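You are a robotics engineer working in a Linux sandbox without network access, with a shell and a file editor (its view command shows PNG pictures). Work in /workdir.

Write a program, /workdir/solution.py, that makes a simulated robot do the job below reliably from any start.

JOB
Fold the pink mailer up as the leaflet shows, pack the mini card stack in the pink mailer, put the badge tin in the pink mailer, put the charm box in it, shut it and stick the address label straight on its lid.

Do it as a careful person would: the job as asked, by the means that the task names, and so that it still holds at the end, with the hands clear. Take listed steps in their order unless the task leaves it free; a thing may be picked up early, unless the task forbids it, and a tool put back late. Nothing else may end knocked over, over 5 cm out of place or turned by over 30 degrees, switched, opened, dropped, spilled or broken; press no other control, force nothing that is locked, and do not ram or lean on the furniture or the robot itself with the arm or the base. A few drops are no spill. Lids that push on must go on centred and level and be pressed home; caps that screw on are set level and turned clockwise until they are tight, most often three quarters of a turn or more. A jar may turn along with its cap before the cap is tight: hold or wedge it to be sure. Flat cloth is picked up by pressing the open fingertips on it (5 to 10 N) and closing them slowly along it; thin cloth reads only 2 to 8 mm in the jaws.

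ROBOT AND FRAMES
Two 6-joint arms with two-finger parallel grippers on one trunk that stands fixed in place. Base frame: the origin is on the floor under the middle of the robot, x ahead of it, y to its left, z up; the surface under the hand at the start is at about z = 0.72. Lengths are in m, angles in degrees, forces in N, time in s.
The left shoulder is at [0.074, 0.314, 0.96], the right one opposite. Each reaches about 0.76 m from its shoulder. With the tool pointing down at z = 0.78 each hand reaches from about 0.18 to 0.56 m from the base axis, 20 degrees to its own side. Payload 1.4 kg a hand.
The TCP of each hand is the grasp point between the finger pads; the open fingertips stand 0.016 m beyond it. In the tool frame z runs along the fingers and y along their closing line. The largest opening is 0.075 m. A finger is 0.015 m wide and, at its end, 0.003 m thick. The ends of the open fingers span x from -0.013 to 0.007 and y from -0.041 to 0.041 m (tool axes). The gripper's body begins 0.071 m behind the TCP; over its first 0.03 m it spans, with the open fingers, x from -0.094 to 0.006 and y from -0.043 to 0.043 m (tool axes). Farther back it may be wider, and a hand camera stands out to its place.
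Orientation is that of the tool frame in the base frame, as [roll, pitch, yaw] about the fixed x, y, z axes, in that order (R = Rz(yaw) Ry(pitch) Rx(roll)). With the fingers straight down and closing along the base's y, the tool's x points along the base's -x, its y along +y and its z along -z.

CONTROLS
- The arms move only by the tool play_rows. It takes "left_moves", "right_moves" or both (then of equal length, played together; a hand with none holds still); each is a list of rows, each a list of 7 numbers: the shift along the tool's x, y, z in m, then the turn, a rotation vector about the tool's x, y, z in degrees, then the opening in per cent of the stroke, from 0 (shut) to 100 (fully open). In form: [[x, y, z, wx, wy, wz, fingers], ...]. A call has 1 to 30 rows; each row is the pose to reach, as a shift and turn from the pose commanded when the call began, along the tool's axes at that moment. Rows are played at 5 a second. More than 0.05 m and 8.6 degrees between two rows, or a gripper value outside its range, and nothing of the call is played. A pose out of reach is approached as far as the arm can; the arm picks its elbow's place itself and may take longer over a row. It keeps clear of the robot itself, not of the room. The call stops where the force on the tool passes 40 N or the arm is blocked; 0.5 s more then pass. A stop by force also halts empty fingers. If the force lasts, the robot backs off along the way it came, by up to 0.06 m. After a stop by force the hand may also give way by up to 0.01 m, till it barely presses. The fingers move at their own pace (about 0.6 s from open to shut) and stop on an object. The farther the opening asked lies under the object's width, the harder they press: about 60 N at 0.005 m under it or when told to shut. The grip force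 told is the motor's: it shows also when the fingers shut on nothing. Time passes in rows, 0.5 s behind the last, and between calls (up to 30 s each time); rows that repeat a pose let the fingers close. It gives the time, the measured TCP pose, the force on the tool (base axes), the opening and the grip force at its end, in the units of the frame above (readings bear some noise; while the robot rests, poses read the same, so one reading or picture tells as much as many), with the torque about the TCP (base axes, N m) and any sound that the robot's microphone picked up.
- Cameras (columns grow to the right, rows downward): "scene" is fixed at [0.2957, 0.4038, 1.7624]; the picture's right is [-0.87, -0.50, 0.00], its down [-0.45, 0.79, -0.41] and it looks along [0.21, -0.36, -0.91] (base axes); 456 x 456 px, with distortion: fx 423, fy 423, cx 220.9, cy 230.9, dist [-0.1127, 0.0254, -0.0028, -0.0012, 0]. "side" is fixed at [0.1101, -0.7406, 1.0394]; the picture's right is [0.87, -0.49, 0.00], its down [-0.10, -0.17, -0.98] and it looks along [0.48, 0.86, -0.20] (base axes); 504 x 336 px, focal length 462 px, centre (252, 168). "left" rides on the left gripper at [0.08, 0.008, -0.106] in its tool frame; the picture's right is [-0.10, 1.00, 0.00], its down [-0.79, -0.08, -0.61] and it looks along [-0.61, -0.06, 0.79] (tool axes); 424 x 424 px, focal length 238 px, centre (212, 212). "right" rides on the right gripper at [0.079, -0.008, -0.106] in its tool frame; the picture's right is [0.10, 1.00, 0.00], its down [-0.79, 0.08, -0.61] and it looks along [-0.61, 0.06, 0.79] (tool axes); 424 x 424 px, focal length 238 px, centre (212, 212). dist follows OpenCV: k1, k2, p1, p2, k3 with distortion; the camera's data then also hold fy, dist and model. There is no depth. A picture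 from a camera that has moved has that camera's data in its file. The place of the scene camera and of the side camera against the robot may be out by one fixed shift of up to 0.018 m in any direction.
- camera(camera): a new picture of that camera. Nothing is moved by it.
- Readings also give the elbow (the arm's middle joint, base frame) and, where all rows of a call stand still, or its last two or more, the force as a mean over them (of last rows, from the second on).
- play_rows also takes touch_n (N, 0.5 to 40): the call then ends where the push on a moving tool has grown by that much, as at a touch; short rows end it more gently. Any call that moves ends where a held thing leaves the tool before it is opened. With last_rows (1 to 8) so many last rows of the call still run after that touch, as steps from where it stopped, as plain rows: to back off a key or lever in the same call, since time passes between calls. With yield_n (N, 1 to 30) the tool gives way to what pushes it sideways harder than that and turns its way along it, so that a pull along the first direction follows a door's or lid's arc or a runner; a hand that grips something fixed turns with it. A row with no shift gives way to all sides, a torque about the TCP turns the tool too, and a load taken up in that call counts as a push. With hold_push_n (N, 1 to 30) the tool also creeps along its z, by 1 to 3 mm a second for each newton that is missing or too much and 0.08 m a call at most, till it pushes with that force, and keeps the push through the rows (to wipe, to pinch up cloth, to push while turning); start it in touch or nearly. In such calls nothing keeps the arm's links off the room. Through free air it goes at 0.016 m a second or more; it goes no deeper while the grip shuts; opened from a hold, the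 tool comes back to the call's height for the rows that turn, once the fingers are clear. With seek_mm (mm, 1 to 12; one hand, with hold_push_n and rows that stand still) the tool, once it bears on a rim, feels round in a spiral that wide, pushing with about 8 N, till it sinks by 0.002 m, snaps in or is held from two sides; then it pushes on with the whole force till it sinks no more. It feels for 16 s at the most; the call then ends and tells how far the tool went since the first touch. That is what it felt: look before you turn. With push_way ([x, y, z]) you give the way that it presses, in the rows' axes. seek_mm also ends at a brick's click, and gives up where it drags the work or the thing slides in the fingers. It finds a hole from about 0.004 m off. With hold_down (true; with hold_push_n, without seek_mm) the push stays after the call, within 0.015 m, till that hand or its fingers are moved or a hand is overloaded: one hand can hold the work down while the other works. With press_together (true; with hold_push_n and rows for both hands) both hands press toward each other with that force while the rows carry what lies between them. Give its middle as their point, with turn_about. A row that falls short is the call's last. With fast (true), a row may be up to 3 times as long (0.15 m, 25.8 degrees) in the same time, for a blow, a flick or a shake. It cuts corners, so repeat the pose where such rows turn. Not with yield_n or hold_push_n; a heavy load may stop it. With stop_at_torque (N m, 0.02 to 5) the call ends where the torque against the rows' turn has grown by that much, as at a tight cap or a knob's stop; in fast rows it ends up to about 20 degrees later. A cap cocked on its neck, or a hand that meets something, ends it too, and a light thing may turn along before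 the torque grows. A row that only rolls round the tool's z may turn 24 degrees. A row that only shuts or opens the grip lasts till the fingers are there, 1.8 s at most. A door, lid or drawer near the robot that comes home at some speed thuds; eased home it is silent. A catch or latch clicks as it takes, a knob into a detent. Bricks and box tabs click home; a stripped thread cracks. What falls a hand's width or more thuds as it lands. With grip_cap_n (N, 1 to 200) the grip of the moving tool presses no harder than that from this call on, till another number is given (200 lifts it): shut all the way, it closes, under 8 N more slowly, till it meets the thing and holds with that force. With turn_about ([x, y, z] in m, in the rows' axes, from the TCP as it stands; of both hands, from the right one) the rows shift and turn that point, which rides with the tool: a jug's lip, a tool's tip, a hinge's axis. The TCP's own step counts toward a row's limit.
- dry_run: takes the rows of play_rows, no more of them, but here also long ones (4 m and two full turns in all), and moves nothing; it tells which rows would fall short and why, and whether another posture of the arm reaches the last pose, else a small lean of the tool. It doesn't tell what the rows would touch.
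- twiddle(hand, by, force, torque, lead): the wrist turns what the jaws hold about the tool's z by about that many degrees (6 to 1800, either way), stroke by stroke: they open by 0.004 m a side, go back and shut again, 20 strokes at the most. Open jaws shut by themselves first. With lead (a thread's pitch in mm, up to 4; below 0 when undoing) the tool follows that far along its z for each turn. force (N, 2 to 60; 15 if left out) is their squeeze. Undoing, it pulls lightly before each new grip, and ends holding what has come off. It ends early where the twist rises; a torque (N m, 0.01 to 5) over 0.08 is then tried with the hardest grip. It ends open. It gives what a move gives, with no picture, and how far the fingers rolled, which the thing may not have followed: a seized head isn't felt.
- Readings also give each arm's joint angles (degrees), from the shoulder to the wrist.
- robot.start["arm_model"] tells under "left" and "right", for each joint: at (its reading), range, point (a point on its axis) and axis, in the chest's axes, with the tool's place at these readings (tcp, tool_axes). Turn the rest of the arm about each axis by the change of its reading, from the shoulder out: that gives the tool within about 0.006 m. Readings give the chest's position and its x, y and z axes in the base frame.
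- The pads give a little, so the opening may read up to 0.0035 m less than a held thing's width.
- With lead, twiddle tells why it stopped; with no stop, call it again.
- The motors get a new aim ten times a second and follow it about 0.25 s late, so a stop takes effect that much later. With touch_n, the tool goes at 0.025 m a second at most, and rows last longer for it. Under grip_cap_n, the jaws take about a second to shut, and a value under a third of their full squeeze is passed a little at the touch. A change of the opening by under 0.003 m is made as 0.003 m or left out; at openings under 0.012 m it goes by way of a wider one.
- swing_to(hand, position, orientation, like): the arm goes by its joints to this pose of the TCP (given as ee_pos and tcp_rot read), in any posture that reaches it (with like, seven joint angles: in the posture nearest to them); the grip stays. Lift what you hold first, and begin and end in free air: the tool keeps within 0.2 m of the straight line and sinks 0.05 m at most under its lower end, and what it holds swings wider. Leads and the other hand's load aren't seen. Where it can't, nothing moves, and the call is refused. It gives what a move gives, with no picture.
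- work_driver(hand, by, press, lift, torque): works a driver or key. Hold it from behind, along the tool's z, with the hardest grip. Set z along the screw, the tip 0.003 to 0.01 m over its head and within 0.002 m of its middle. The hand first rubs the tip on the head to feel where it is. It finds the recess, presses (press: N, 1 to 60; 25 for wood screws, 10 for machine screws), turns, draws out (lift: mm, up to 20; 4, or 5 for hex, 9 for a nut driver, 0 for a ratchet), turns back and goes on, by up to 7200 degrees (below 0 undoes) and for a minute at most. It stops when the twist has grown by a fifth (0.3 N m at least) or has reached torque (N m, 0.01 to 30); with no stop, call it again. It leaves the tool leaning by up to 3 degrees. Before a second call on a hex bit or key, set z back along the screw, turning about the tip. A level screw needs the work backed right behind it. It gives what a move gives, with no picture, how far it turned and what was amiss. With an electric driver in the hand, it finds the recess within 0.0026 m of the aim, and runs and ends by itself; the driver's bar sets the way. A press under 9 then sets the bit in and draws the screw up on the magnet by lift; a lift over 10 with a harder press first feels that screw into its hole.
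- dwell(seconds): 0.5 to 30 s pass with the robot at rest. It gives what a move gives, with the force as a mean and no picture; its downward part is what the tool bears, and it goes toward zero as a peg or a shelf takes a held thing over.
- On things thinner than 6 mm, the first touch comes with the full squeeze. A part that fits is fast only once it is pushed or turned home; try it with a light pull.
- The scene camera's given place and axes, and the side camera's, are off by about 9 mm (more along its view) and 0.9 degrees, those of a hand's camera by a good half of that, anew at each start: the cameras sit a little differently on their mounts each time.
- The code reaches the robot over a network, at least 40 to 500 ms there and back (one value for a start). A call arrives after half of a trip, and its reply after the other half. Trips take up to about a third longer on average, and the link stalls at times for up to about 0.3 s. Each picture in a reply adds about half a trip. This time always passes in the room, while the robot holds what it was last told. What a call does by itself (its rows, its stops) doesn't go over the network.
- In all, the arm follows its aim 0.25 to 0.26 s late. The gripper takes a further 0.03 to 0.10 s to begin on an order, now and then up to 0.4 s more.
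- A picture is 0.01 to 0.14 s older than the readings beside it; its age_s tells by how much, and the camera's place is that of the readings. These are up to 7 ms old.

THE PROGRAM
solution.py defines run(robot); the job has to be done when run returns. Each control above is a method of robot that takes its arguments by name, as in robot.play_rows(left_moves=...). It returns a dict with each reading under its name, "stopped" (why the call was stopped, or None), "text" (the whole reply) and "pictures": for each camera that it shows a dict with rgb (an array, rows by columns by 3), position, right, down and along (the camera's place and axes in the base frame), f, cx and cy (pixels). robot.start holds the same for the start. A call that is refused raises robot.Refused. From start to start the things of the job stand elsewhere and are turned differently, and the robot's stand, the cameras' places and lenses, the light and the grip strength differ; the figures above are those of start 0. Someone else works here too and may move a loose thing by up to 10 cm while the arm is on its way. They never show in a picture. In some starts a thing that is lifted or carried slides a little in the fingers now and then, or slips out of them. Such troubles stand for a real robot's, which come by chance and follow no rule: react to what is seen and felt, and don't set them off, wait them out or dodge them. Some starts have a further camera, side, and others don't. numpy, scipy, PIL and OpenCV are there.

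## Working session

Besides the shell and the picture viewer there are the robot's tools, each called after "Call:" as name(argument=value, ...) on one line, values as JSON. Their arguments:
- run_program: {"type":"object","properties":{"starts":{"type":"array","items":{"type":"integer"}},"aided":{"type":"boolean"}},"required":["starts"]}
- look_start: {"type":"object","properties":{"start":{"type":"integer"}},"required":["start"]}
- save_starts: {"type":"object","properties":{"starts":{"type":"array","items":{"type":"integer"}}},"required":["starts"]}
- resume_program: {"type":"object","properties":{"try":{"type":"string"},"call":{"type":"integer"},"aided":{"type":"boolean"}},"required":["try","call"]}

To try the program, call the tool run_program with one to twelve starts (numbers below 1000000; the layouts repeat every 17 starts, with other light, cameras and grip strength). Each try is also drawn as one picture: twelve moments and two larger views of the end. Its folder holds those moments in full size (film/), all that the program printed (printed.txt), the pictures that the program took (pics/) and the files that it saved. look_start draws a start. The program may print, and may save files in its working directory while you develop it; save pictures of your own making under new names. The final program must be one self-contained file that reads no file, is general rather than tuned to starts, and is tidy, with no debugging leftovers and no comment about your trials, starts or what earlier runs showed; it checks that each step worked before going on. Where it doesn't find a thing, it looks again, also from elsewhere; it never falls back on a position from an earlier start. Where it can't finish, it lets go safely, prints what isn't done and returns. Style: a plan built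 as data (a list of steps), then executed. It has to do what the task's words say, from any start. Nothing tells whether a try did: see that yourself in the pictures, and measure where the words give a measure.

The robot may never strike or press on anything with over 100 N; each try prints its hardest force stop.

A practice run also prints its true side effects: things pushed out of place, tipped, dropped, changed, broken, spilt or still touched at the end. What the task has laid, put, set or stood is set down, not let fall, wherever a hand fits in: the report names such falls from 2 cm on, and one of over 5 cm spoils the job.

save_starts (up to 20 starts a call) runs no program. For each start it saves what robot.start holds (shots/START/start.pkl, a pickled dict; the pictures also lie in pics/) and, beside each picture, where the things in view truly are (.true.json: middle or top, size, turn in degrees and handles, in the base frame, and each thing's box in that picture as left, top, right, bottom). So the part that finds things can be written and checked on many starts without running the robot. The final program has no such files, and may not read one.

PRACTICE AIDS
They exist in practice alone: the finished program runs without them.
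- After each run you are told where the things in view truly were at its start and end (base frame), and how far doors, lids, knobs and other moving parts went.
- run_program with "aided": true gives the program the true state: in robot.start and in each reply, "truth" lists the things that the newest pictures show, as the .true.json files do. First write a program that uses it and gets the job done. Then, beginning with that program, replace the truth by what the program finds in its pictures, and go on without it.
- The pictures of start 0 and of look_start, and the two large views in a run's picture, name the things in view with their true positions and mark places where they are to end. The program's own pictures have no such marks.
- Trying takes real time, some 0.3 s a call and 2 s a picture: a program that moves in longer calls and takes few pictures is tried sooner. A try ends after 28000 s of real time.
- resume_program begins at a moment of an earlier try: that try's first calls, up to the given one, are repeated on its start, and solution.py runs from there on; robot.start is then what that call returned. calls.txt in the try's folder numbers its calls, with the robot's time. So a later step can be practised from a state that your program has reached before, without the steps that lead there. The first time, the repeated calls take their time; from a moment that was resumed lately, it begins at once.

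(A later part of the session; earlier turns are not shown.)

```bash
cd /workdir; sed -n 1,300p src/f_fold.py
```

```text
# ---------------------------------------------------------------- folding

Work = namedtuple("Work", "effort side stages pin mailer")
EASY, HARD = 35.0, 90.0
ASKEW, SQUARE = flat_pose(395, -65, 30), flat_pose(400, -50, 4)


def settled(angle, seconds=0.0):
    """The angle that a crease springs back to after it was held at this one."""
    return max(angle - 7, 0) * (0.63 - 0.13 * np.exp(-seconds / 12))


def resistance(panel, angle, rest):
    """The moment that it takes to fold a panel to an angle from the one that it rests at."""
    outline = PANELS[panel].outline
    return STIFF * 0.017 * np.ptp(outline[outline[:, 0] == 0, 1]) * (angle - max(rest, settled(angle)))


STIFF = 1.0


def chain(side, outer=0.0, bend=0.0):
    """Hinge angles of a side's outer wall, wall top and inner wall."""
    return {f"{SIDE[side]} outer wall": outer, f"{SIDE[side]} wall top": bend / 2, f"{SIDE[side]} inner wall": bend / 2}


def fingertip(finger=0, opening=0.0):
    """The end of one finger (+1 or -1 along the closing line) or of both, in the tool's frame."""
    return FINGERTIP + vec(0, finger * (opening / 2 + 1.5), 0)


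def touching(attitudes, frame, panel, out, along, edge):
    """Poses in which the shut fingers lie against a panel's outer face with their tips at a spot, and how far off the face these are.

    Fingers that meet the panel's free edge first do so as far from their tips as the spot lies from that edge.
    """
    if edge:
        axis = attitudes[:, :3, 2] @ frame[:3, :3]
        slant = np.clip(atan(-axis[:, 2], -axis[:, 0]), 0, 90) * (axis[:, 2] < 0)
        out = out + (PANELS[panel].outline[:, 0].max() - out) * (1 - cos(slant)) + 4 * sin(slant)
    poses = placed(attitudes, (frame @ shift(out, along))[..., :3, 3])
    centres, radii = gripper_balls(0, 0)
    own = BEHIND_TIP[:len(radii)] < 65
    local = apply(inv(frame) @ poses, centres[own])
    offs = np.where(beside(panel, local) < radii[own], radii[own] + local[..., 2], 0).clip(0)
    off, webs = offs.max(-1), centres[own, 0] < -10
    return shift(*np.outer(-frame[:3, 2], off + CARD / 2)) @ poses, np.where(offs[:, webs].max(-1) > offs[:, ~webs].max(-1), np.inf, off)


def skimming(attitudes, point, finger=0, opening=0.0):
    """Poses with a fingertip over this point and the finger's lowest part at its height."""
    poses = placed(attitudes, point, fingertip(finger, opening))
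    centres, radii = gripper_balls(opening, 0)
    end = (BEHIND_TIP[:len(radii)] < 12) & (finger * centres[:, 1] >= 0)
    return shift(z=point[2] - (apply(poses, centres[end])[..., 2] - radii[end]).min(-1)) @ poses


def aside(mailer, side, poses):
    """A cost that keeps a hand's body on its own side of the mailer."""
    return np.maximum(200 - side * apply(inv(mailer.pose) @ poses, vec(-30, 0, -130))[..., 1], 0) / 100


def lying(mailer):
    return {name: frame for name, frame in mailer.frames().items() if frame[2, 2] > cos(4) and frame[2, 3] < TABLE + 12}


def off_card(mailer, poses):
    """An infinite cost for poses in which the fingertips are not well on a panel that lies on the table."""
    off = np.min([beside(name, apply(inv(frame) @ poses, FINGERTIP)) for name, frame in lying(mailer).items()], axis=0)
    return np.where(off > -6, np.inf, 0)


def pinning(mailer, spots, force):
    """A stage in which the shut fingers pin the card to the table at one of some spots, given in the mailer's frame."""
    attitudes = flat_pose(0, 0, heading_of(mailer.pose), 0) @ ATTITUDES[-ATTITUDES[:, 2, 2] > cos(50)]
    down = np.concatenate([skimming(attitudes, apply(mailer.pose, vec(*spot, CARD))) for spot in spots])
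    return Stage(down, 0, mailer, tuple(lying(mailer)), off_card(mailer, down) + 8 * (1 + down[:, 2, 2]), wrench(-force * UP), ALONE)


def holding(cell, side, spots, work, force):
    """Where a hand can pin the mailer to the table, out of the way of the other hand's coming work."""
    pin = pinning(cell.mailer, spots, force)
    off_centre = apply(inv(cell.mailer.pose) @ pin.poses, FINGERTIP)[:, :2] / (16, 28)
    pin = pin._replace(cost=pin.cost + 3 * aside(cell.mailer, side, pin.poses) + (off_centre ** 2).sum(1))
    stages = [pin, Stage(pin.poses @ shift(z=-60), 0, cell.mailer, other=ALONE)]
    stages += [pin._replace(mailer=stage.mailer, other=posture(cell, -side, stage)) for stage in work[::-1]]
    return cell.choose(side, stages)[0]


def posture(cell, side, stage):
    return cell.arms[side].solve(stage.poses)[0], stage.opening, stage.force


def plan_work(cell, side, stages, alike=0, spots=(), force=20.0):
    """Choose one hand's way through some stages and, given spots for it, how the other hand pins the mailer meanwhile."""
    stages, pin = [stage._replace(other=ALONE) for stage in stages], None
    for _ in range(2):
        way = picks(stages, cell.thread(side, stages, alike))
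        effort = cell.effort
        if not spots:
            break
        pin = holding(cell, -side, spots, way, force)
        effort += cell.effort
        if cell.effort < 16:
            break
        stages = [stage._replace(other=posture(cell, -side, pin)) for stage in stages]
    return Work(effort, side, way, pin, cell.mailer)


def easiest(planner, sides):
    """The work as planned for whichever of these hands does it most easily."""
    works = []
    for side in sides:
        with suppress(Trouble):
            works.append(planner(side))
        if works and works[-1].effort < EASY:
            break
    return min(works, key=lambda work: work.effort, default=None)


def following(cell, stages, planned):
    """Stages moved along with the mailer, which stood at `planned` when they were made."""
    motion = cell.mailer.pose @ inv(planned.pose)
    if np.linalg.norm(apply(motion, planned.pose[:3, 3]) - planned.pose[:3, 3]) > 20 or abs(heading_of(motion)) > 8:
        raise Trouble("the mailer has moved")
    return [stage._replace(poses=motion @ stage.poses, mailer=stage.mailer.folded({}, motion @ stage.mailer.pose)) for stage in stages]


def hold(cell, side, stage):
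    """Come down on the mailer along the fingers and stay pressed on it."""
    cell.travel(side, stage.poses @ shift(z=-60), stage.opening)
    look(cell, side)
    down = following(cell, [stage], stage.mailer)[0].poses
    rows = cell.track(side, [Way(shift(z=8) @ down)], 12)
    rows += cell.track(side, [Way(down), Way(None, None, stage.force)], 4, rows)
    cell.play({side: rows})


def lift_off(cell, side, distance=60):
    """Take the push away and back off, as nearly along the fingers as there is room."""
    arm = cell.arms[side]
    swerves = np.stack(grid((0, -0.4, 0.4), (0, -0.4, 0.4), (0, 0.6, 3)), 1)
    ways, cost = distance * unit(swerves - arm.target[:3, 2]), np.minimum(np.linalg.norm(swerves, axis=1), 1) * 8
    for share in (0.2, 0.5, 1):
        joints, room = arm.solve(shift(*share * ways.T) @ arm.target)
        short = np.minimum([room - 3, *cell.margins(side, joints, Stage(None, arm.grip, cell.mailer)).values()], 0)
        cost += (short ** 2).sum(0) / 4 + 1000 * (room < 0)
    cell.move(side, Way(None), Way(shift(*ways[cost.argmin()]) @ arm.target), pace=15)


def begin(cell, work):
    """Bring the hands to the start of some work; gives its stages, fitted to where the mailer is then seen."""
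    cell.park(work.side if work.pin else -work.side)
    if work.pin:
        hold(cell, -work.side, work.pin)
    cell.travel(work.side, following(cell, work.stages, work.mailer)[0].poses, work.stages[0].opening)
    look(cell, work.side)
    return following(cell, work.stages, work.mailer)


def between(start, goal, share):
    """A pose on the table part of the way from one to another."""
    return flat_pose(*(start + (goal - start) * share)[:2, 3], heading_of(start) + wrap(heading_of(goal) - heading_of(start)) * share)


def remoteness(start, goal):
    """How far one pose on the table is from another, counting a degree as three millimetres."""
    return np.linalg.norm(np.r_[(goal - start)[:2, 3], 3 * wrap(heading_of(goal) - heading_of(start))])


def drawn(mailer, spot, goal):
    """How near to a goal one pull at a spot brings the flat mailer; off its middle, a pull also turns it."""
    lever = np.subtract(spot, (53, 0))
    spin = vec(-lever[1], lever[0]) / (lever @ lever + 21000)
    rates = np.vstack([np.eye(2) + np.outer((spot[1], -spot[0]), spin), 3 * np.degrees(spin)])
    wanted = inv(mailer.pose) @ goal
    pull = np.linalg.lstsq(rates, np.r_[wanted[:2, 3], 3 * heading_of(wanted)], rcond=None)[0]
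    return mailer.pose @ flat_pose(*rates @ pull * (1, 1, 1 / 3) * min(1, 70 / np.linalg.norm(pull)), z=0)


def dragging(mailer, spot, goal):
    """Stages in which the shut fingertips press on the card and draw it along; they slip on it by most of its way."""
    pull = apply(inv(mailer.pose) @ goal, vec(*spot, 0)) - vec(*spot, 0)
    down = pinning(mailer, [spot - 0.4 * pull[:2]], 4.0)
    way, stages = mailer.pose[:3, :3] @ (1.8 * pull + 6 * unit(pull)), []
    for share in (0, 0.5, 1):
        state, poses = mailer.folded({}, between(mailer.pose, goal, share)), shift(*share * way) @ down.poses
        stages.append(down._replace(poses=poses, mailer=state, cost=3 * down.cost + (off_card(state, poses) if share == 1 else 0)))
    above = [stage._replace(poses=shift(z=height) @ stage.poses, force=FREE, cost=0.0)
             for stage, height in ((stages[0], 60), (stages[0], 8), (stages[0], 0), (stages[-1], 60))]
    return above[:3] + stages + above[3:]


def gripping(frame, out, along, tilt, flip):
    """Poses that grip a panel with the fingertips at a spot, from its free edge, turned by `tilt` in its plane."""
    return frame @ shift(out, along) @ turn(2, tilt) @ turn(1, -90) @ turn(2, 90 * flip) @ shift(*-FINGERTIP)


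def towing(mailer, goal):
    """Stages in which the fingers take the standing front wall and carry the mailer by it."""
    along, tilt, flip = grid((-40, -25, 25, 40), range(-45, 46, 15), (1, -1))
    stages = []
    for share, out, opening, lift in ((0, 95, 40, 0), (0, 40, 40, 0), (0, 40, 0, 0), (0, 40, 0, 3), (0.5, 40, 0, 3), (1, 40, 0, 3),
                                      (1, 40, 0, 0), (1, 40, 40, 0), (1, 95, 40, 0)):
        state = mailer.folded({}, between(mailer.pose, goal, share))
        poses = shift(z=lift) @ gripping(state.frames()["front wall"], out, along, tilt, flip)
        stages.append(Stage(poses, opening, state, ("front wall",), (tilt / 45) ** 2 + (along / 40) ** 2 / 3))
    return stages


def next_stroke(cell, goal):
    """The work that brings the mailer nearest to a goal in one go; None if there is none that brings it much nearer."""
    mailer, far = cell.mailer, remoteness(cell.mailer.pose, goal)
    if mailer.angles["front wall"] > 60:
        strokes = [(None, between(mailer.pose, goal, share * min(1, 200 / far))) for share in (1, 0.6, 0.3)]
    else:
        spots = [(0, 0), (83, 0), (165, 0), (235, 0)] + [(0, side * y) for side in SIDE for y in (60, 120, 180)]
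        strokes = [(spot, between(mailer.pose, drawn(mailer, spot, goal), share)) for spot in spots for share in (1, 0.6)]
    crowded = crowding(cell, mailer)
    left = [remoteness(aim, goal) + max(crowding(cell, mailer.folded({}, aim)) - crowded - 25, 0) / 4 for _, aim in strokes]
    best, least = None, far - 8
    for remains, (spot, aim) in sorted(zip(left, strokes), key=lambda pair: pair[0]):
        for side in SIDE if remains < least else ():
            with suppress(Trouble):
                stages = dragging(mailer, spot, aim) if spot else towing(mailer, aim)
                work = plan_work(cell, side, stages, len(stages) - 1)
                cost = remains + work.effort / 3 + np.linalg.norm((cell.arms[side].target - work.stages[0].poses)[:3, 3]) / 100
                best, least = (work, cost) if cost < least else (best, least)
    return best


def slide(cell, goal):
    """Bring the mailer as near to a place on the table as the hands can, stroke by stroke."""
    for _ in range(10):
        say("   slide", round(remoteness(cell.mailer.pose, goal)), six_of(inv(goal) @ cell.mailer.pose)[[0, 1, 5]])
        work = remoteness(cell.mailer.pose, goal) > 20 and next_stroke(cell, goal)
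        if not work:
            return
        stages = begin(cell, work)
        rows = cell.track(work.side, ways_of(stages[1:2]), 12)
        rows += cell.track(work.side, ways_of(stages[2:4]), 4, rows)
        rows += cell.track(work.side, ways_of(stages[4:]), 10, rows)
        cell.play({work.side: rows})
        cell.mailer = stages[-1].mailer
        look(cell, work.side, moved=40)


def crowding(cell, mailer):
    """A cost for the mailer's being too near other things, or over the table's edge."""
    corners = np.concatenate([apply(frame, np.c_[outline, np.zeros(len(outline))]) for name, frame in mailer.frames().items()
                              for ends in [PANELS[name].outline] for outline in (ends, (ends + np.roll(ends, 1, 0)) / 2)])
    gaps = [block.distance(corners).min() - (35 if name == "address label" else 15) for name, block in cell.blocks.items()]
    worked = [mailer.point(name, 70, 0) for name in ("front wall", "left inner wall", "right inner wall")]
    gaps.append(apply(inv(cell.places["table's edge"]), worked)[:, 0].min() - 10)
    return (np.minimum(gaps, 0) ** 2).sum() / 4


def good_places(cell, best):
    """Places that the mailer has room in, those first that are nearest to the best one and to where it is."""
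    poses = flat_pose(*grid(range(325, 446, 15), range(-230, 71, 20), range(-20, 41, 5)))
    costs = np.array([(remoteness(best, pose) / 25) ** 2 + remoteness(cell.mailer.pose, pose) / 40
                      + crowding(cell, cell.mailer.folded({}, pose)) for pose in poses])
    chosen = []
    for i in np.argsort(costs):
        if costs[i] < costs.min() + 45 and all(remoteness(pose, poses[i]) > 32 for pose in chosen):
            chosen.append(poses[i])
    return chosen


def arranged(cell, planner, sides):
    """Some work, planned; if the arms cannot do it well where the mailer stands, it is first slid to where they can."""
    mailer, work = cell.mailer, easiest(planner, sides)
    best, least = None, work.effort - EASY if work else np.inf
    for pose in good_places(cell, cell.station)[:14] if least > HARD - EASY else ():
        cell.mailer = mailer.folded({}, pose)
        elsewhere = easiest(planner, sides)
        if elsewhere and elsewhere.effort < least:
            best, least = pose, elsewhere.effort
        if least < EASY:
            break
    cell.mailer = mailer
    if best is not None:
        slide(cell, best)
        work = easiest(planner, sides)
    if work is None:
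        raise Trouble("the arms cannot get at the work")
    return work


def eased(cell, work, hinge, seconds):
    """Keep a panel at the end of its way for a while; gives the stages that let it spring back, and where it will rest."""
    cell.wait(seconds)
    rest = settled(work[-1].mailer.angles[hinge], seconds + 2)
    back = [(stage, stage.mailer.angles[hinge]) for stage in work[-2::-1] if stage.mailer.angles[hinge] > rest - 14]
    return [stage._replace(force=stage.force * np.clip((angle - rest) / (angle - settled(angle)), 0, 1)) for stage, angle in back], rest


def prying(mailer, panel, alongs, pin, rock=32, dip=2):
    """Stages in which one finger pins the card behind a crease while the other grips the panel's edge and takes it up."""
    reach, start = PANELS[panel].outline[:, 0].max(), mailer.angles[panel]
```

```bash
cd /workdir; sed -n 300,561p src/f_fold.py
```

```text
    reach, start = PANELS[panel].outline[:, 0].max(), mailer.angles[panel]
    hinge = mailer.folded({panel: 0}).frames()[panel]
    fin, along, nod = grid((90, -90), alongs, range(-40, 41, 10))
    behind = min(OPEN - reach - 1, 16)

    def stage(tilt, gripped=False, height=0.0, force=pin, share=1.0):
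        angle = start + max(tilt, 0) * (1 + behind / reach) * gripped
        width = reach * cos(angle - tilt) + behind * cos(tilt) - 3 if gripped else OPEN
        pivot = hinge @ shift(-behind, along, CARD / 2 + height)
        poses = pivot @ turn(1, -tilt) @ shift(width / 2 + 3, 0, 6 * np.abs(sin(nod))) @ turn(0, nod) @ attitude(fin) @ shift(*-FINGERTIP)
        load = wrench(-force * UP, share * (pivot[:, :3, 3] - apply(poses, FINGERTIP)))
        return Stage(poses, reach * cos(start) - 7 if gripped else OPEN, mailer.folded({panel: angle}), (panel, PANELS[panel].parent),
                     np.abs(nod) / 30, load)

    return ([stage(-2, height=height, force=0) for height in (45, 18, 0)] + [stage(-2, share=0), stage(-dip, True, share=0.6)]
            + [stage(tilt, True) for tilt in (rock / 2, rock)] + [stage(rock), stage(rock / 2, height=25, force=0)])


def level(cell, side, stage):
    """Press both open fingertips down; tells how the planned poses must be moved to lie as the fingers found the work."""
    arm, correction = cell.arms[side], np.eye(4)
    ends = [fingertip(finger, stage.opening) for finger in (1, -1)]
    for _ in range(2):
        cell.move(side, Way(correction @ stage.poses, None, stage.force), pace=4)
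        planned = apply(stage.poses, ends)
        rise = apply(arm.pose, ends)[:, 2] - planned[:, 2]
        line = planned[0] - planned[1]
        tilt = unit(np.cross(line, UP)) * atan(rise[0] - rise[1], np.linalg.norm(line))
        correction = shift(z=rise.mean()) @ about(planned.mean(0), pose_of(np.r_[0, 0, 0, tilt]))
        say("   level", rise)
    return correction


def pry(cell, panel, sides, alongs, least, squeeze, pin, rock=34, pace=9, tries=6):
    """Pry a flat panel up, again and again, until it stays open by an angle."""
    side = arranged(cell, lambda side: plan_work(cell, side, prying(cell.mailer, panel, alongs, pin, rock), 8), sides).side
    cell.park(-side)
    variant = cell.thread(side, prying(cell.mailer, panel, alongs, pin, rock), 8)
    cell.travel(side, picks(prying(cell.mailer, panel, alongs, pin, rock), variant)[0].poses, OPEN)
    before, dip = 0, 2
    for attempt in range(tries + 1):
        cell.follow(side, picks(prying(cell.mailer, panel, alongs, pin, rock), variant)[1:2], pace=12)
        look(cell, side, [span(panel, 0, 35)] * (attempt > 0))
        if cell.mailer.angles[panel] >= least or attempt == tries:
            break
        if attempt and cell.mailer.angles[panel] < before + 3:
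            pin, squeeze, dip = min(pin + 3, 22), min(squeeze + 3, 15), min(dip + 1, 4)
        before = cell.mailer.angles[panel]
        work = picks(prying(cell.mailer, panel, alongs, pin, rock, dip), variant)
        cell.follow(side, work[2:3], pace=5)
        correction = level(cell, side, work[3])
        work = [stage._replace(poses=correction @ stage.poses) for stage in work]
        cell.follow(side, work[3:4], pace=5)
        cell.move(side, Way(None, work[4].opening, work[4].force), pace=9, grip_cap_n=squeeze)
        cell.trace("in %.0f %.0f" % (work[4].opening, squeeze), side)
        cell.follow(side, work[5:7], pace=pace, fast=pace > 9, rest=1)
        cell.trace("up", side, SIDE[side])
        cell.follow(side, work[7:8], pace=3, grip_cap_n=200)
        cell.follow(side, work[8:], pace=12)
    cell.follow(side, picks(prying(cell.mailer, panel, alongs, pin, rock), variant)[:1], pace=15)
    if cell.mailer.angles[panel] < least:
        raise Trouble(f"the {panel} does not come up")


def paging(mailer, side, top):
    """Stages that take the lid by a wing and turn it over like a page; the card may swivel in the fingers."""
    wall, wing = "back wall", f"{SIDE[side]} lid wing"
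    tilt, bend, flip = grid(range(-50, 51, 10), range(0, 50, 8), (1, -1))
    start, ajar = mailer.angles[wall], mailer.angles[wing]

    def stage(angle, opening=0.0):
        state = mailer.folded({wall: angle, "lid": 0})
        poses = gripping(state.frames()["lid"] @ PANELS[wing].hinge @ turn(1, -bend), 28, -side * 52, side * tilt, flip)
        return Stage(poses, opening, state, (wing, "lid"), (bend / 25) ** 2 + (tilt / 50) ** 2)

    taken = stage(start, 24)
    entry = placed(taken.poses, mailer.point(wing, 60, -side * 56) + vec(0, 0, max(20 - ajar, 0) / 3))
    return ([taken._replace(poses=shift(z=30) @ entry, touches=()), taken._replace(poses=entry), taken]
            + [stage(angle) for angle in np.linspace(start, top, 13)])


def raise_back_wall(cell, side, top=126, seconds=28):
    wall, spots = "back wall", [(x, -side * 55) for x in (-38, -26)]
    work = begin(cell, arranged(cell, lambda side: plan_work(cell, side, paging(cell.mailer, side, top), 3, spots, 22), [side]))
    cell.follow(side, work[:3], pace=7)
    cell.trace("at", side, SIDE[side])
    cell.move(side, Way(None, 0), rest=1, grip_cap_n=200)
    cell.trace("grip", side, "scene")
    cell.follow(side, work[3:9], pace=14)
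    cell.trace("turn", side, "scene")
    cell.follow(side, work[9:], pace=14)
    cell.trace("turn", side, "scene")
    back, rest = eased(cell, work, wall, seconds)
    cell.follow(side, back, pace=14)
    cell.trace("back", side, "scene")
    cell.mailer = cell.mailer.folded({wall: rest})
    cell.move(side, Way(None, 50), rest=1)
    lift_off(cell, side)
    lift_off(cell, -side)
    look(cell, -side, [span(wall, 50, 110), span("lid", -10, 40)])


def swinging(mailer, top):
    """Stages in which the fingers grip the front wall from its top edge and swing it up, pressing the mailer down by it."""
    wall, rest = "front wall", mailer.angles["front wall"]
    along, tilt, flip = grid((-68, -50, -32, 32, 50, 68), range(-70, 71, 10), (1, -1))
    start = max(rest, 36)

    def stage(angle, opening=0.0, force=4.0):
        state = mailer.folded({wall: angle})
        poses = gripping(state.frames()[wall], 44, along, tilt, flip)
        return Stage(poses, opening, state, (wall, "left front ear", "right front ear"), (tilt / 60) ** 2 + (along / 60) ** 2, wrench(-force * UP))

    around = stage(start, 30 + 1.1 * (start - rest), 0)._replace(mailer=mailer)
    return [around._replace(poses=around.poses @ shift(z=-55)), around] + [stage(angle) for angle in np.linspace(start, top, 9)]


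def swing_front_wall(cell, top=105, seconds=6):
    planned = arranged(cell, lambda side: plan_work(cell, side, swinging(cell.mailer, top), 10), (RIGHT, LEFT))
    side, work = planned.side, begin(cell, planned)
    cell.follow(side, work[:2], pace=6)
    cell.trace("at", side, SIDE[side])
    cell.move(side, Way(None, 0), rest=1, grip_cap_n=200)
    cell.trace("grip", side, "scene")
    cell.follow(side, work[2:], pace=9)
    cell.trace("turn", side, "scene")
    back, rest = eased(cell, work[2:], "front wall", seconds)
    cell.follow(side, back, pace=12)
    cell.mailer = cell.mailer.folded({"front wall": rest})
    cell.move(side, Way(None, 34), rest=1)
    lift_off(cell, side)
    look(cell, side, [span("front wall", 25, 100)])


def pushing(state, side, panel, spot, rest, lengthwise=0.0, edge=False):
    """A stage in which the shut fingers push a panel round from its outer face, and with a force toward its hinge."""
    frame = state.frames()[panel]
    poses, off = touching(flat_pose(0, 0, heading_of(state.pose), 0) @ ATTITUDES, frame, panel, *spot, edge)
    force = frame[:3, :3] @ vec(-lengthwise, 0, resistance(panel, state.angles[panel], rest) / spot[0])
    return Stage(poses, 0, state, (), np.where(off > 17, np.inf, (off / 7) ** 2 + aside(state, side, poses)), wrench(force))


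def straddling(state, point, toward, lean, opening, touches, nods):
    """A stage with the leading fingertip at a point and the other one behind it; the hand may nod about the line through them."""
    nod, flip = grid(nods, (90, -90))
    poses = shift(*point) @ turn(2, heading_of(state.pose) + toward) @ turn(1, -lean) @ shift(-opening / 2) @ turn(0, nod) @ attitude(flip)
    return Stage(poses @ shift(*-FINGERTIP), opening, state, touches, (nod / 40) ** 2)


def coming_up(mailer, stage, away):
    """Two stages that bring the fingers in beside where they begin to push."""
    return [Stage(shift(*away) @ stage.poses @ shift(z=-back), 0, mailer) for back in (60, 0)]


def carrying_over(mailer, side, end, top):
    """Stages in which the shut fingers get behind the front or the back wall and carry it over the base.

    Toward the end the lid may lean on the hand that holds the base.
    """
    wall = f"{END[end]} wall"
    rest, push = mailer.angles[wall], []
    for angle in np.linspace(rest + 2, top, int((top - rest) / 13) + 1):
        state = mailer.folded({wall: angle, "lid": mailer.angles["lid"] - max(angle - 122, 0) * (end == BACK)})
        spot = np.interp(angle, (60, 120), (50, 48)), -side * np.interp(angle, (45, 90), (60, 40)) if end == FRONT else side * 66
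        push.append(pushing(state, side, wall, spot, rest, np.interp(angle, (45, 70), (1.5, 0)), end == FRONT))
    return coming_up(mailer, push[0], 16 * end * mailer.pose[:3, 0]) + push


def rolling(mailer, side):
    """Stages that plough a side's outer wall up against the ears, go over its top and pinch the inner wall against it."""
    outer, inner = f"{SIDE[side]} outer wall", f"{SIDE[side]} inner wall"
    raised, bent = mailer.angles[outer], mailer.angles[inner] + mailer.angles[f"{SIDE[side]} wall top"]

    def push(panel, angle, bend, out, lengthwise=0.0, along=16):
        return pushing(mailer.folded(chain(side, angle, bend)), side, panel, (out, side * along), raised if panel == outer else bent / 2,
                       lengthwise, angle < 10)

    stages = [push(*values) for values in ((inner, 0, bent + 2, 49, 1.5), (inner, 7, max(bent + 8, 32), 40, 1, -10), (inner, 15, max(bent + 8, 37), 12, 0.5, 25),
                                           (outer, 24, max(bent + 4, 36), 58, 0.5, -10)) if values[1] + 6 > raised]
    stages += [push(outer, angle, max(bent, 76 - angle), 54) for angle in (max(raised + 2, 48), 70, 88)]
    stages += [push(inner, *values) for values in ((72, bent + 4, 24), (66, bent + 18, 47), (64, 62, 47), (64, 80, 46))]
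    touches = carried_by(outer) + [f"{SIDE[side]} {end} ear" for end in END.values()]
    for angles, out, lean, opening, force in (((64, 94), 45, 10, 0, 1), ((64, 96), 45, 10, 34, 1), ((64, 98), 45, 12, 68, 1), ((64, 98), 45, 42, 68, 1), ((67, 100), 45, 40, 54, 1),
                                              ((78, 112), 43, 24, 45, 1), ((86, 140), 40, 5, 33, 0), ((90, 170), 36, 0, 15, 0)):
        state = mailer.folded(chain(side, *angles))
        stage = straddling(state, state.point(inner, out, side * 16, -CARD / 2), -side * 90, lean, opening, touches, range(-52, 53, 4))
        stages.append(stage._replace(force=wrench(STIFF * force * state.frames()[inner][:3, 2])))
    return coming_up(mailer, stages[0], 16 * side * mailer.pose[:3, 1]) + stages


def roll_in(cell, side):
    spots = [(x, -side * y) for x in (-20, -6, 8) for y in (28, 45)]
    work = begin(cell, arranged(cell, lambda side: plan_work(cell, side, rolling(cell.mailer, side), 2, spots), [side]))
    cell.follow(side, work[:2], pace=9)
    cell.trace("in", side, SIDE[side])
    cell.follow(side, work[2:-12], pace=8)
    cell.trace("roll", side, "scene")
    for i in range(len(work) - 12, len(work), 2):
        cell.follow(side, work[i:i + 2], pace=8)
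        cell.trace("roll", side, "scene")
    for squeeze in (8, 25, 60):
        cell.move(side, Way(None, 0), rest=5, grip_cap_n=squeeze)
        cell.trace("pinch", side, "scene")
        if cell.sounds: break
    cell.sounds = []
    cell.mailer = work[-1].mailer
    cell.move(side, Way(None, 26), rest=1, grip_cap_n=200)
    cell.trace("open", side, SIDE[side])
    lift_off(cell, side)
    lift_off(cell, -side)
    cell.park(side); cell.park(-side)
    look(cell, None, [[chain(side, 90, 180)] + [chain(side, outer, bend) for outer in range(20, 80, 5) for bend in range(20, 121, 10)]])
    cell.trace("end", None, "scene")


def stepwise(cell, side, stages, **options):
    if not STEP: return cell.follow(side, stages, **options)
    for stage in stages:
        cell.follow(side, [stage], **options); cell.trace("F%.1f" % np.linalg.norm(stage.force[:3]), side, "scene")


STEP = 0


def carry_over(cell, end, top=146, seconds=10):
    wall = f"{END[end]} wall"
    planned = arranged(cell, lambda side: plan_work(cell, side, carrying_over(cell.mailer, side, end, top), 2,
                                                    [(-end * x, -side * y) for x, y in ((12, 20), (12, 42), (24, 25), (24, 48), (33, 52))]), (end, -end))
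    side, work = planned.side, begin(cell, planned)
    cell.follow(side, work[:2], pace=9)
    cell.trace("in", side)
    stepwise(cell, side, work[2:], pace=8)
    back, rest = eased(cell, work, wall, seconds)
    cell.trace("held", side, "scene")
    cell.follow(side, back, pace=12)
    cell.mailer = cell.mailer.folded({wall: rest})
    lift_off(cell, side)
    lift_off(cell, -side)
    look(cell, None, [span(wall, 50, 110)])


def turning_in(mailer, side, end, top):
    """Stages in which the shut fingers push an ear, low down, round into the box."""
    ear = f"{SIDE[side]} {END[end]} ear"
    along, rest = -side * end * 17, mailer.angles[ear]
    push = [pushing(mailer.folded({ear: angle}), side, ear, (34, along), rest) for angle in np.linspace(rest + 2, top, 10)]
    return coming_up(mailer, push[0], -14 * mailer.frames()[ear][:3, 2] + 4 * UP) + push


def fold_ear(cell, side, end, top=140, seconds=3):
    ear, spots = f"{SIDE[side]} {END[end]} ear", [(x, -side * y) for x in (-16, 0, 16) for y in (15, 42)]
    work = begin(cell, arranged(cell, lambda side: plan_work(cell, side, turning_in(cell.mailer, side, end, top), 2, spots, 22), [side]))
    cell.follow(side, work[:2], pace=9)
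    cell.trace("in", side, SIDE[side])
    stepwise(cell, side, work[2:], pace=9)
    back, rest = eased(cell, work, ear, seconds)
    cell.trace("held", side, "scene")
    cell.follow(side, back, pace=12)
    cell.mailer = cell.mailer.folded({ear: rest})
    lift_off(cell, side)
    lift_off(cell, -side)
    look(cell, -side, [span(ear, 40, 120)])
```

```bash
cd /workdir; cat src/x_dev.py src/y1.py src/y3.py src/h_label.py src/e_things.py
```

```text
# ---- development only
import os, pickle, sys, time
np.set_printoptions(precision=1, suppress=True, linewidth=200)
OUT=open('out.txt','w')
def say(*a): print(*a,file=OUT); OUT.flush()
START=int(os.getcwd().split('start')[-1]) if 'start' in os.getcwd() else 0
CAL={6:{LEFT:[.2,.3,.3,2.9,-.1,1.8,17.6,2.9,-5,-.3,-.9,-.1],RIGHT:[-.9,.2,0,.9,-2,-2.8,3.9,2.9,-3.4,.1,-.8,-.2]}}
short=lambda n:''.join(w[0] for w in n.split())
LONG={short(n):n for n in PANELS}
def ang(**a): return {LONG[k]:v for k,v in a.items()}
KEEP=None
class Dev(Cell):
    told=0; n=0; t=0; G=np.eye(4); step=None
    def __init__(s,robot):
        s.mock=type(robot).__name__=='Sim'; s.truth={}
        if s.mock: globals().update(JOINT_SAG=np.zeros(6),JOINT_PLAY=np.zeros(6))
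        if robot.start['time_s']>1 and not s.mock:
            import glob
            for f in sorted(glob.glob(f'/workdir/runs/*_start{START}/ck_*.pkl'),reverse=True):
                d=pickle.load(open(f,'rb'))
                if abs(d['t']-robot.start['time_s'])<.01: break
            else: raise SystemExit('no checkpoint')
            blank=pickle.load(open(f'/workdir/shots/{START%17}/start.pkl','rb')); Cell.__init__(s,type('R',(),{'start':blank})); s.robot=robot
            arms=d.pop('arms'); m=d.pop('mailer'); s.blocks={k:Block(*v) for k,v in d.pop('blocks').items()}; s.__dict__.update(d); s.mailer=Mailer(*m); say('resumed',f,s.step)
            for k in SIDE: s.arms[k].__dict__.update(arms[k])
        else: Cell.__init__(s,robot)
        s.note(robot.start)
    def checkpoint(s,step):
        s.step=step
        if s.mock: return
        s.wait(.5); d={k:v for k,v in s.__dict__.items() if k not in('robot',)}
        d.update(arms={k:a.__dict__ for k,a in s.arms.items()},mailer=(s.mailer.pose,s.mailer.angles),blocks={k:(b.pose,b.size) for k,b in s.blocks.items()})
        pickle.dump(d,open(f'ck_{s.n:04d}.pkl','wb')); say(f'CHECKPOINT #{s.n} t{s.t:.0f} {step}')
    def looked(s,p,m,a,doubts):
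        t=s.true_mailer(); d=six_of(inv(t.pose)@m.pose)
        say(f'   look #{s.n} {len(a)} {a.mean() if len(a) else 0:.2f} d{d} moved{six_of(inv(s.mailer.pose)@m.pose)[[0,1,5]]} ±{doubts["pose"]:.1f} '+' '.join(f"{short(n)}={m.angles[n]:.0f}±{v:.0f}({t.angles[n]:.0f})" for n,v in doubts.items() if n!='pose' and(v>1.5 or abs(m.angles[n]-t.angles[n])>2 or abs(m.angles[n]-s.mailer.angles[n])>2)))
        im=p.rgb.copy(); im[p.hidden>0]=im[p.hidden>0]*.8+(0,0,30); im=cv2.resize(im.astype('uint8'),None,fx=1.5,fy=1.5,interpolation=cv2.INTER_CUBIC)[...,::-1].copy()
        e=visible_edges(p,m); o,c=edge_offsets(p,e,3)
        for q,oo,cc in zip(e.pixels,o,c): cv2.circle(im,tuple(int(v) for v in ((q+.5)*1.5-.5)*8),9,(0,160,0) if cc>.4 and abs(oo)<1.5 else (0,255,255) if cc>.4 else (0,0,255),-1,cv2.LINE_AA,3)
        cv2.imwrite(f'look_{s.n:04d}.jpg',im); pickle.dump(dict(rgb=p.rgb.astype('uint8'),hidden=np.packbits(p.hidden>0),pose=p.pose,focal=p.focal,centre=p.centre,distortion=p.distortion,guess=(s.mailer.pose,s.mailer.angles),found=(m.pose,m.angles),true=(t.pose,t.angles)),open(f'look_{s.n:04d}.pkl','wb'))
    def note(s,r):
        s.fresh=set()
        for t in r.get('truth') or []: n=t['name'].replace('pink mailer ',''); s.truth[n]=t; s.fresh.add(n)
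        s.t=r.get('time_s',s.t)
    def call(s,c,**k):
        r=Cell.call(s,c,**k); s.n+=1; s.note(r)
        if TEXT: say('TEXT',s.n,[k for k in r if not k.startswith(('left_','right_'))],[l for l in r['text'].split('\n') if not l.startswith(('left_','right_','chest','time_s'))])
        if r.get('sound'): say('   SOUND #%d'%s.n,r['sound'])
        if r.get('stopped') or any('out of reach' in k for k in r): say('   STOP #%d'%s.n,r.get('stopped'),[r[k] for k in r if 'out of reach' in k])
        return r
    def true_mailer(s):
        m=s.truth['pink mailer']; return Mailer(s.G@flat_pose(1000*m['centre'][0],1000*m['centre'][1],m['yaw']+90),{n:t['now'] for n,t in s.truth.items() if n in PANELS})
    def cheat(s,*cams):
        for c in cams: s.call('camera',camera=c)
        s.mailer=s.true_mailer()
    def show(s,tag,side=None,cam=None,pt=FINGERTIP):
        if cam: s.call('camera',camera=cam)
        m=s.truth['pink mailer']; o=f'#{s.n} t{s.t:.0f} {tag}'
        if side:
            a=s.arms[side]; B=inv(s.mailer.pose); o+=f' tip{apply(B@a.pose,pt)} err{apply(B@a.pose,pt)-apply(B@a.target,pt)} F{B[:3,:3]@a.load} w{a.width:.1f} lag {np.linalg.norm(six_of(inv(a.reading)@a.command).reshape(2,3),axis=1).round()}'
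        say(o,'|',np.array(m['centre'])*1000,round(m['yaw']+90,1),m['tilt'],' '.join(f"{short(n)}{'' if n in s.fresh else '~'}={t['now']:.{0 if abs(t['now'])>9 else 1}f}" for n,t in s.truth.items() if 'now' in t and abs(t['now'])>.45))
    def thread(s,side,stages,alike=0): return s.planned(Cell.thread,side,stages,alike)
    def route(s,side,goal,opening):
        t=time.time(); r=Cell.route(s,side,goal,opening)
        if VERBOSE and time.time()-t>1.5: say(f'   route {SIDE[side]} {time.time()-t:.1f}s',len(r))
        return r
    def planned(s,f,side,stages,*a):
        t=time.time()
        try: r=f(s,side,stages,*a)
        except Trouble:
            say('   NO WAY',SIDE[side],np.r_[s.mailer.pose[:2,3],heading_of(s.mailer.pose)].round())
            for j,st in enumerate(stages if VERBOSE>1 and not s.told else []):
                s.told=1
                q,room=s.arms[side].solve(st.poses); k=(room>1)&np.isfinite(st.cost)
                if not k.any(): say('    ',j,'unreachable',room.max().round(1)); continue
                M=s.margins(side,q[k],pick(st,k)); w=np.min(list(M.values()),0); i=w.argmax(); say('    ',j,'reach',k.sum(),'free',(w>-12).sum(),{n:round(v[i]) for n,v in M.items() if v[i]<0})
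            raise
        if VERBOSE:
            w={}; rooms=[]; A=[]
            for j,st in enumerate(picks(stages,r)):
                q,room=s.arms[side].solve(st.poses); rooms.append(room)
                for n,v in s.margins(side,q,st).items():
                    if v<w.get(n,(-1,))[0]: w[n]=(round(float(v)),j)
                R=(inv(flat_pose(0,0,heading_of(s.mailer.pose)))@st.poses)[:3,:3] if s.mailer else st.poses; tw,ln=atan(R[1,2],R[0,2]),np.degrees(np.arccos(np.clip(-R[2,2],-1,1))); U=inv(attitude(0,tw,ln))[:3,:3]@R
                a=f'{wrap(-atan(U[1,0],U[0,0])):.0f}/{tw:.0f}/{ln:.0f}'
                if VERBOSE>2: say('     ',j,q.round(0),room.round(0),a)
                if not A or A[-1]!=a: A.append(a)
            say(f'   {f.__name__} {SIDE[side]} {time.time()-t:.1f}s room {min(rooms):.0f} effort {s.effort:.0f}',w,' '.join(A if VERBOSE>1 else A[:1]+A[1:][-1:]))
        return r
    def observe(s,tag='',*a,**k):
        if not s.mock: s.call('camera',camera='scene')
        guess=s.mailer; true=s.true_mailer()
        s.mailer=Mailer(true.pose,{**(guess.angles if guess else {}),**{n:a for n,a in true.angles.items() if n in s.fresh}}); s.show(tag)
    def trace(s,tag,side=None,cam=None,pt=FINGERTIP):
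        if VERBOSE: s.show(tag,side,None if s.mock else cam,pt)
    def begin(s):
        if s.step: return
        s.cheat()
        for k in SIDE: s.park(k)
        if s.mock:
            for n,(P,) in pickle.load(open('/workdir/dev/places.pkl','rb'))[s.robot.layout].items(): note_place(s,n,P)
            if not CALIBRATE: return
        def surv():
            p=photograph(s)
            for n in THINGS:
                miss=survey(s,p,[n]); t=s.truth.get(n); P=s.places.get(n)
                say('   ',n,round(p.rating,2),miss or np.r_[P[:2,3],heading_of(P)],t and not miss and np.r_[(inv(s.G)@P)[:2,3]-1000*np.array(t['centre'][:2]),wrap(heading_of(P)-t['yaw']-90*(n=='address label'),180)])
        if not s.mock: surv()
        calibrate(s); s.G=s.mailer.pose@inv(s.true_mailer().pose)
        if not s.mock: surv()
        say('L',s.arms[LEFT].errors,'\nR',s.arms[RIGHT].errors,'\nG',six_of(inv(s.true_mailer().pose)@s.G@s.true_mailer().pose)); s.checkpoint('calibrated')
real_look=look
def look(c,side=None,choices=(),moved=14.0):
    if c.mock and not CALIBRATE: c.cheat(); return {}
    try: d=real_look(c,side,choices,moved)
    except Trouble:
        if not RESCUE: raise
        say('   LOOK FAILED'); d={}
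    if RESCUE:
        t=c.true_mailer(); e=six_of(inv(t.pose)@c.mailer.pose); bad={n:a for n,a in t.angles.items() if n in c.fresh and abs(a-c.mailer.angles[n])>8}
        if bad: say('   RESCUE',{short(n):(round(c.mailer.angles[n]),a) for n,a in bad.items()}); c.mailer=c.mailer.folded(bad)
        if np.abs(e).max()>7: say('   RESCUE',e); c.mailer=c.mailer.folded({},t.pose)
    return d
def steps(c,*todo):
    names=[' '.join([t[0].__name__]+[str(a) for a in t[1:3] if not isinstance(a,tuple)]) for t in todo]
    for n,t in list(zip(names,todo))[names.index(c.step)+1 if c.step in names else 0:]:
        for attempt in range(2):
            say('>>',n)
            try: t[0](c,*t[1:]); break
            except Trouble as e:
                say('   TROUBLE',e)
                if attempt: raise
                for k in SIDE: c.move(k,Way(None,max(c.arms[k].grip,20)),rest=1,grip_cap_n=200); lift_off(c,k)
                c.observe('recovered')
                for k in SIDE: c.park(k)
                c.observe('recovered')
        c.show('done'); c.checkpoint(n)
RESCUE=1; VERBOSE=1; TEXT=0; CALIBRATE=0
def run(robot):
    import traceback
    c=Dev(robot)
    try: main(c)
    except Exception: say(''.join(traceback.format_exc().splitlines(True)[-7:]))
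def place(c,k):
    c.station=(ASKEW,SQUARE)[k]; slide(c,good_places(c,c.station)[0])
def upright(c,end): carry_over(c,BACK,94,1) if end==BACK else swing_front_wall(c,93,1)
def todo(kind):
    return ([(place,0),(pry,'front wall',(RIGHT,LEFT),(-50,-25,25,50),17,13,20,35),(pry,'left lid wing',(LEFT,RIGHT),(-58,),17,7,13),(raise_back_wall,LEFT,126,8 if kind else 20)]
      +([(carry_over,BACK,146,15),(swing_front_wall,100,4),(carry_over,FRONT,146,15)] if kind else [(swing_front_wall,112,20)])
      +[(fold_ear,RIGHT,FRONT),(fold_ear,RIGHT,BACK),(place,1),(fold_ear,LEFT,FRONT),(fold_ear,LEFT,BACK),
      (pry,'left inner wall',(LEFT,),(-25,0,25),17,7,14),(roll_in,LEFT),(pry,'right inner wall',(RIGHT,),(-25,0,25),17,7,14),(roll_in,RIGHT),(upright,FRONT),(upright,BACK)])
def main(c):
    c.begin(); c.station=c.station if c.station is not None else ASKEW
    if c.mock and not c.step: c.robot.set(**SET); c.wait(.5); c.cheat()
    steps(c,*todo(KIND if KIND is not None else int(START%17 not in (10,12,1)))[FROM:TO])
FROM=0;TO=99;SET={};KIND=None
def found(s,p,name,pose):
    t=s.truth.get(name); say(f'   found #{s.n}',name,round(p.rating,2),pose is not None and t and np.r_[(inv(s.G)@pose)[:2,3]-1000*np.array(t['centre'][:2]),wrap(heading_of(inv(s.G)@pose)-t['yaw']-90*(name=='address label'),180)])
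Dev.found=found
def lab(c,tag,*cams):
    for k in cams: 
        if not c.mock and (k!='side' or 'side' in c.robot.start['pictures']): c.call('camera',camera=k)
    t=c.truth[LABEL]; a=c.arms[RIGHT]; P=inv(a.pose@shift(*FINGERTIP))@c.G@flat_pose(*1000*np.array(t['centre'][:2]),t['yaw']+90,1000*t['centre'][2])
    say(f'#{c.n} {tag}',{k:v for k,v in t.items() if k not in('name','box','size')},LABEL in c.fresh,'in tool',P[:3,3],'w%.1f'%a.width,a.load)
def label_test(c):
    if not c.mock: examine(c,RIGHT,LABEL)
    grips,cost=label_grips(); st=peeling(c); spot=c.mailer.pose@shift(SPOT,0,CARD)
    def lay(up,back=0,opening=0): return Stage(shift(z=up)@spot@grips@shift(z=-back),opening,c.mailer,tuple(PANELS),cost)
    st2=[lay(70),lay(4),lay(6,40,10)]
    cost2=c.rate_alike(RIGHT,st2)[1]; st[0]=st[0]._replace(cost=cost+cost2); v=c.thread(RIGHT,st,4); w=picks(st,v); w2=picks(st2,v)
    g=grips[v[0]]; pitch=np.degrees(np.arcsin(-g[2,2])); say('pitch',pitch,'yaw',atan(g[1,2],g[0,2]))
    c.travel(RIGHT,w[0].poses,36); lab(c,'before','right')
    c.follow(RIGHT,w[1:2],pace=6); lab(c,'at','right','side')
    c.move(RIGHT,Way(None,0),rest=3,grip_cap_n=CAP); lab(c,'shut','right','side')
    c.follow(RIGHT,w[3:4],pace=3); lab(c,'peel','right','side')
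    c.follow(RIGHT,w[4:],pace=8); lab(c,'up','right','side')
    c.travel(RIGHT,w2[0].poses,pace=8); lab(c,'over','right','side')
    pin=holding(c,LEFT,[(SPOT+25,0)],w2[1:],6)
    c.travel(LEFT,pin.poses@shift(z=-70),0); lab(c,'watch','left')
    for up in (45,30,18,10,4):
        c.move(RIGHT,Way(shift(z=up-4)@w2[1].poses),pace=4); lab(c,f'down {up}','left','right')
    c.move(LEFT,Way(shift(z=8)@pin.poses),pace=12); c.move(LEFT,Way(pin.poses),Way(None,None,pin.force),pace=4); lab(c,'pinned','left','right')
    c.move(RIGHT,Way(shift(z=3)@w2[1].poses,8),rest=2,grip_cap_n=200); lab(c,'open','left','right')
    for back in (8,16,28):
        c.move(RIGHT,Way(shift(*-back*unit(w2[1].poses[:3,2]*(1,1,0))+(0,0,3))@w2[1].poses),pace=4); lab(c,f'back {back}','left','right')
    lift_off(c,RIGHT); c.park(RIGHT)
    c.move(LEFT,Way(shift(*-55*c.mailer.pose[:3,0])@pin.poses,None,pin.force/2),pace=6); lab(c,'wiped','left')
    lift_off(c,LEFT); lab(c,'end','left','scene')
SPOT=12; CAP=10
def main(c):
    global CAP
    c.begin()
    if START>16 or c.mock:
        CAP=5 if START>33 else 200; steps(c,(label_test,))
    else: steps(c,*TODO)
# ---------------------------------------------------------------- labelling

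LABEL = "address label"
LABEL_GRIP = shift(14 - LABEL_LENGTH / 2)


def examine(cell, side, name, distance=200):
    """Bring a hand's camera over a thing and find its place there."""
    centre = apply(cell.places[name], vec(0, 0, THINGS[name].size[2]))
    attitudes = ATTITUDES[(ATTITUDES[:, 2, :3] @ LINE_OF_SIGHT) < -cos(40)]
    cell.travel(side, viewing(cell, side, centre, (distance, distance + 40), attitudes, 30 * (1 + attitudes[:, 2, :3] @ LINE_OF_SIGHT)), OPEN)
    picture = photograph(cell, side)
    pose = locate(picture, name, cell.places[name], (120, 120, THINGS[name].ranges[2]))
    cell.found(picture, name, pose)
    if pose is None:
        raise Trouble(f"the {name} is not where it was")
    note_place(cell, name, pose)


def label_grips():
    """Tool poses, in the label's frame, that pinch its free end, and what speaks against each."""
    yaw, pitch, fin = grid(range(-50, 51, 10), range(20, 56, 5), (90, -90))
    return LABEL_GRIP @ turn(2, yaw) @ attitude(fin, 0, 90 - pitch) @ shift(*-FINGERTIP), (yaw / 15) ** 2 + ((pitch - 20) / 10) ** 2


def peeling(cell):
    """Stages that take the label by the end that stands out from the feeder and draw it off."""
    grips, cost = label_grips()
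    label = cell.places[LABEL] @ shift(z=FEEDER_TOP)
    return [Stage(label @ motion @ grips @ shift(z=-back), opening, cell.mailer, touches, cost)
            for motion, back, opening, touches in ((shift(z=5), 45, 36, ()), (shift(), 0, 36, (LABEL,)), (shift(), 0, 0, (LABEL,)),
                                                   (shift(-10, 0, 12), 0, 0, (LABEL,)), (shift(-15, 0, 70), 0, 0, ()))]
# ---------------------------------------------------------------- seeing the other things

Face = namedtuple("Face", "colours points outward sides", defaults=((1, -1),))
Thing = namedtuple("Thing", "faces size centre ranges")


def rim(corners, height, closed=True):
    """Points along an outline that runs anticlockwise, and their outward directions."""
    corners = np.array(corners, float)
    lines = list(zip(corners, np.roll(corners, -1, 0)))[:len(corners) - 1 + closed]
    gap = sum(np.linalg.norm(b - a) for a, b in lines) / 36
    spots = [(*(a + (b - a) * (k + 0.5) / n), height, *(unit(b - a)[::-1] * (1, -1)), 0)
             for a, b in lines for n in [max(round(np.linalg.norm(b - a) / gap), 1)] for k in range(n)]
    return np.split(np.array(spots), 2, axis=1)


def oblong(length, width, x=0.0):
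    return [(x + a * length / 2, b * width / 2) for a, b in ((-1, -1), (1, -1), (1, 1), (-1, 1))]


def disc(diameter):
    return [(cos(angle) * diameter / 2, sin(angle) * diameter / 2) for angle in range(0, 360, 15)]


MAT_TOP, FEEDER_TOP, ITEM_HEIGHT = 6.0, 75.0, 16.0
LABEL_LENGTH, LABEL_WIDTH = 78.0, 54.0
ANYWHERE = (330, 650, 90)
THINGS = {
    "mat": Thing([Face(("blue",), *rim(oblong(280, 180), MAT_TOP))], (280, 180, MAT_TOP), 0, ANYWHERE),
    "address label": Thing([Face(("white", "paper"), *rim(oblong(LABEL_LENGTH, LABEL_WIDTH), FEEDER_TOP)),
                            Face(("slate",), *rim([(-8, -59), (104, -59), (104, 59), (-8, 59)], FEEDER_TOP, False), (1, 0))],
                           (144, 118, FEEDER_TOP), 32, ANYWHERE),
    "leaflet": Thing([Face(("paper", "white", "red"), *rim([(50, 210), (0, 210), (0, -210), (50, -210)], 4, False), (1, 0)),
                      Face(("wood",), *rim([(0, 210), (0, -210)], 4, False), (-1, 1))], (160, 420, 300), 80, (220, 400, 25)),
    "table's edge": Thing([Face(("wood", "pink", "blue"), *rim([(0, 300), (0, -300)], 0, False))], (0, 0, 0), 0, (330, 0, 15)),
    "mini card stack": Thing([Face(("white", "paper", "teal"), *rim(oblong(85, 54), MAT_TOP + 11))],
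                             (85, 54, MAT_TOP + ITEM_HEIGHT), 0, (220, 220, 90)),
    "badge tin": Thing([Face(("yellow",), *rim(disc(42), MAT_TOP + ITEM_HEIGHT))], (52, 52, MAT_TOP + ITEM_HEIGHT), 0, (220, 220, 0)),
    "charm box": Thing([Face(("purple",), *rim(oblong(62, 42), MAT_TOP + 9))], (62, 42, MAT_TOP + ITEM_HEIGHT), 0, (220, 220, 90))}
ITEMS = ("mini card stack", "badge tin", "charm box")


def likeness(picture, colours):
    """How surely each pixel has one of these colours rather than another one that there is to see."""
    apart = np.log(cv2.GaussianBlur(picture.rgb, (0, 0), 0.5) / picture.cast + 8)[..., None, :] - np.log(np.add(list(COLOURS.values()), 8))
    light = apart.mean(-1)
    squares = ((apart - light[..., None]) ** 2).sum(-1) / 0.12 ** 2 + (light / 0.35) ** 2
    odds = np.exp(squares.min(-1, keepdims=True) - squares)
    return np.where(picture.covered, 0.3, odds @ np.isin(list(COLOURS), colours) / odds.sum(-1)).astype(np.float32)


def locate(picture, name, near, ranges):
    """Where a picture shows a thing, within ranges of x, y and heading from a pose; None if it is not made out there."""
    thing = THINGS[name]
    images = [likeness(picture, face.colours) for face in thing.faces]
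    radius = max(np.linalg.norm(thing.faces[0].points[:, :2], axis=1))
    pixel = np.linalg.norm(picture.eye - near[:3, 3]) / picture.focal[0]
    steps = np.geomspace(min(radius / 4, 16), pixel / 5, 5)

    def template(step):
        depth = np.clip(step, 1.6 * pixel, None) + 1.5
        return [(image, np.concatenate([face.points - depth * face.outward, face.points + depth * face.outward]),
                 np.repeat(face.sides, len(face.points)) / len(face.points)) for image, face in zip(images, thing.faces)]

    pose = scan(picture, near, ranges, steps, radius, template)
    picture.rating = min(picture.at(image, picture.project(apply(pose, points))) @ weights for image, points, weights in template(pixel))
    return pose if picture.rating > 0.4 else None


def note_place(cell, name, pose):
    thing = THINGS[name]
    cell.places[name] = pose
    if thing.size[2]:
        cell.blocks[name] = Block(pose @ shift(thing.centre, 0, thing.size[2] / 2), thing.size)


def survey(cell, picture, names):
    """Find things in a picture of the whole table; tells which of them it does not show."""
    missing = []
    for name in names:
        near = cell.places.get("mat") if name in ITEMS else None
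        ranges = THINGS[name].ranges if near is not None or name not in ITEMS else (*ANYWHERE[:2], THINGS[name].ranges[2])
        pose = locate(picture, name, flat_pose({"leaflet": 740, "table's edge": 150}.get(name, 450), 0, 0) if near is None else near, ranges)
        if pose is None:
            missing.append(name)
        else:
            note_place(cell, name, pose)
    return missing
```

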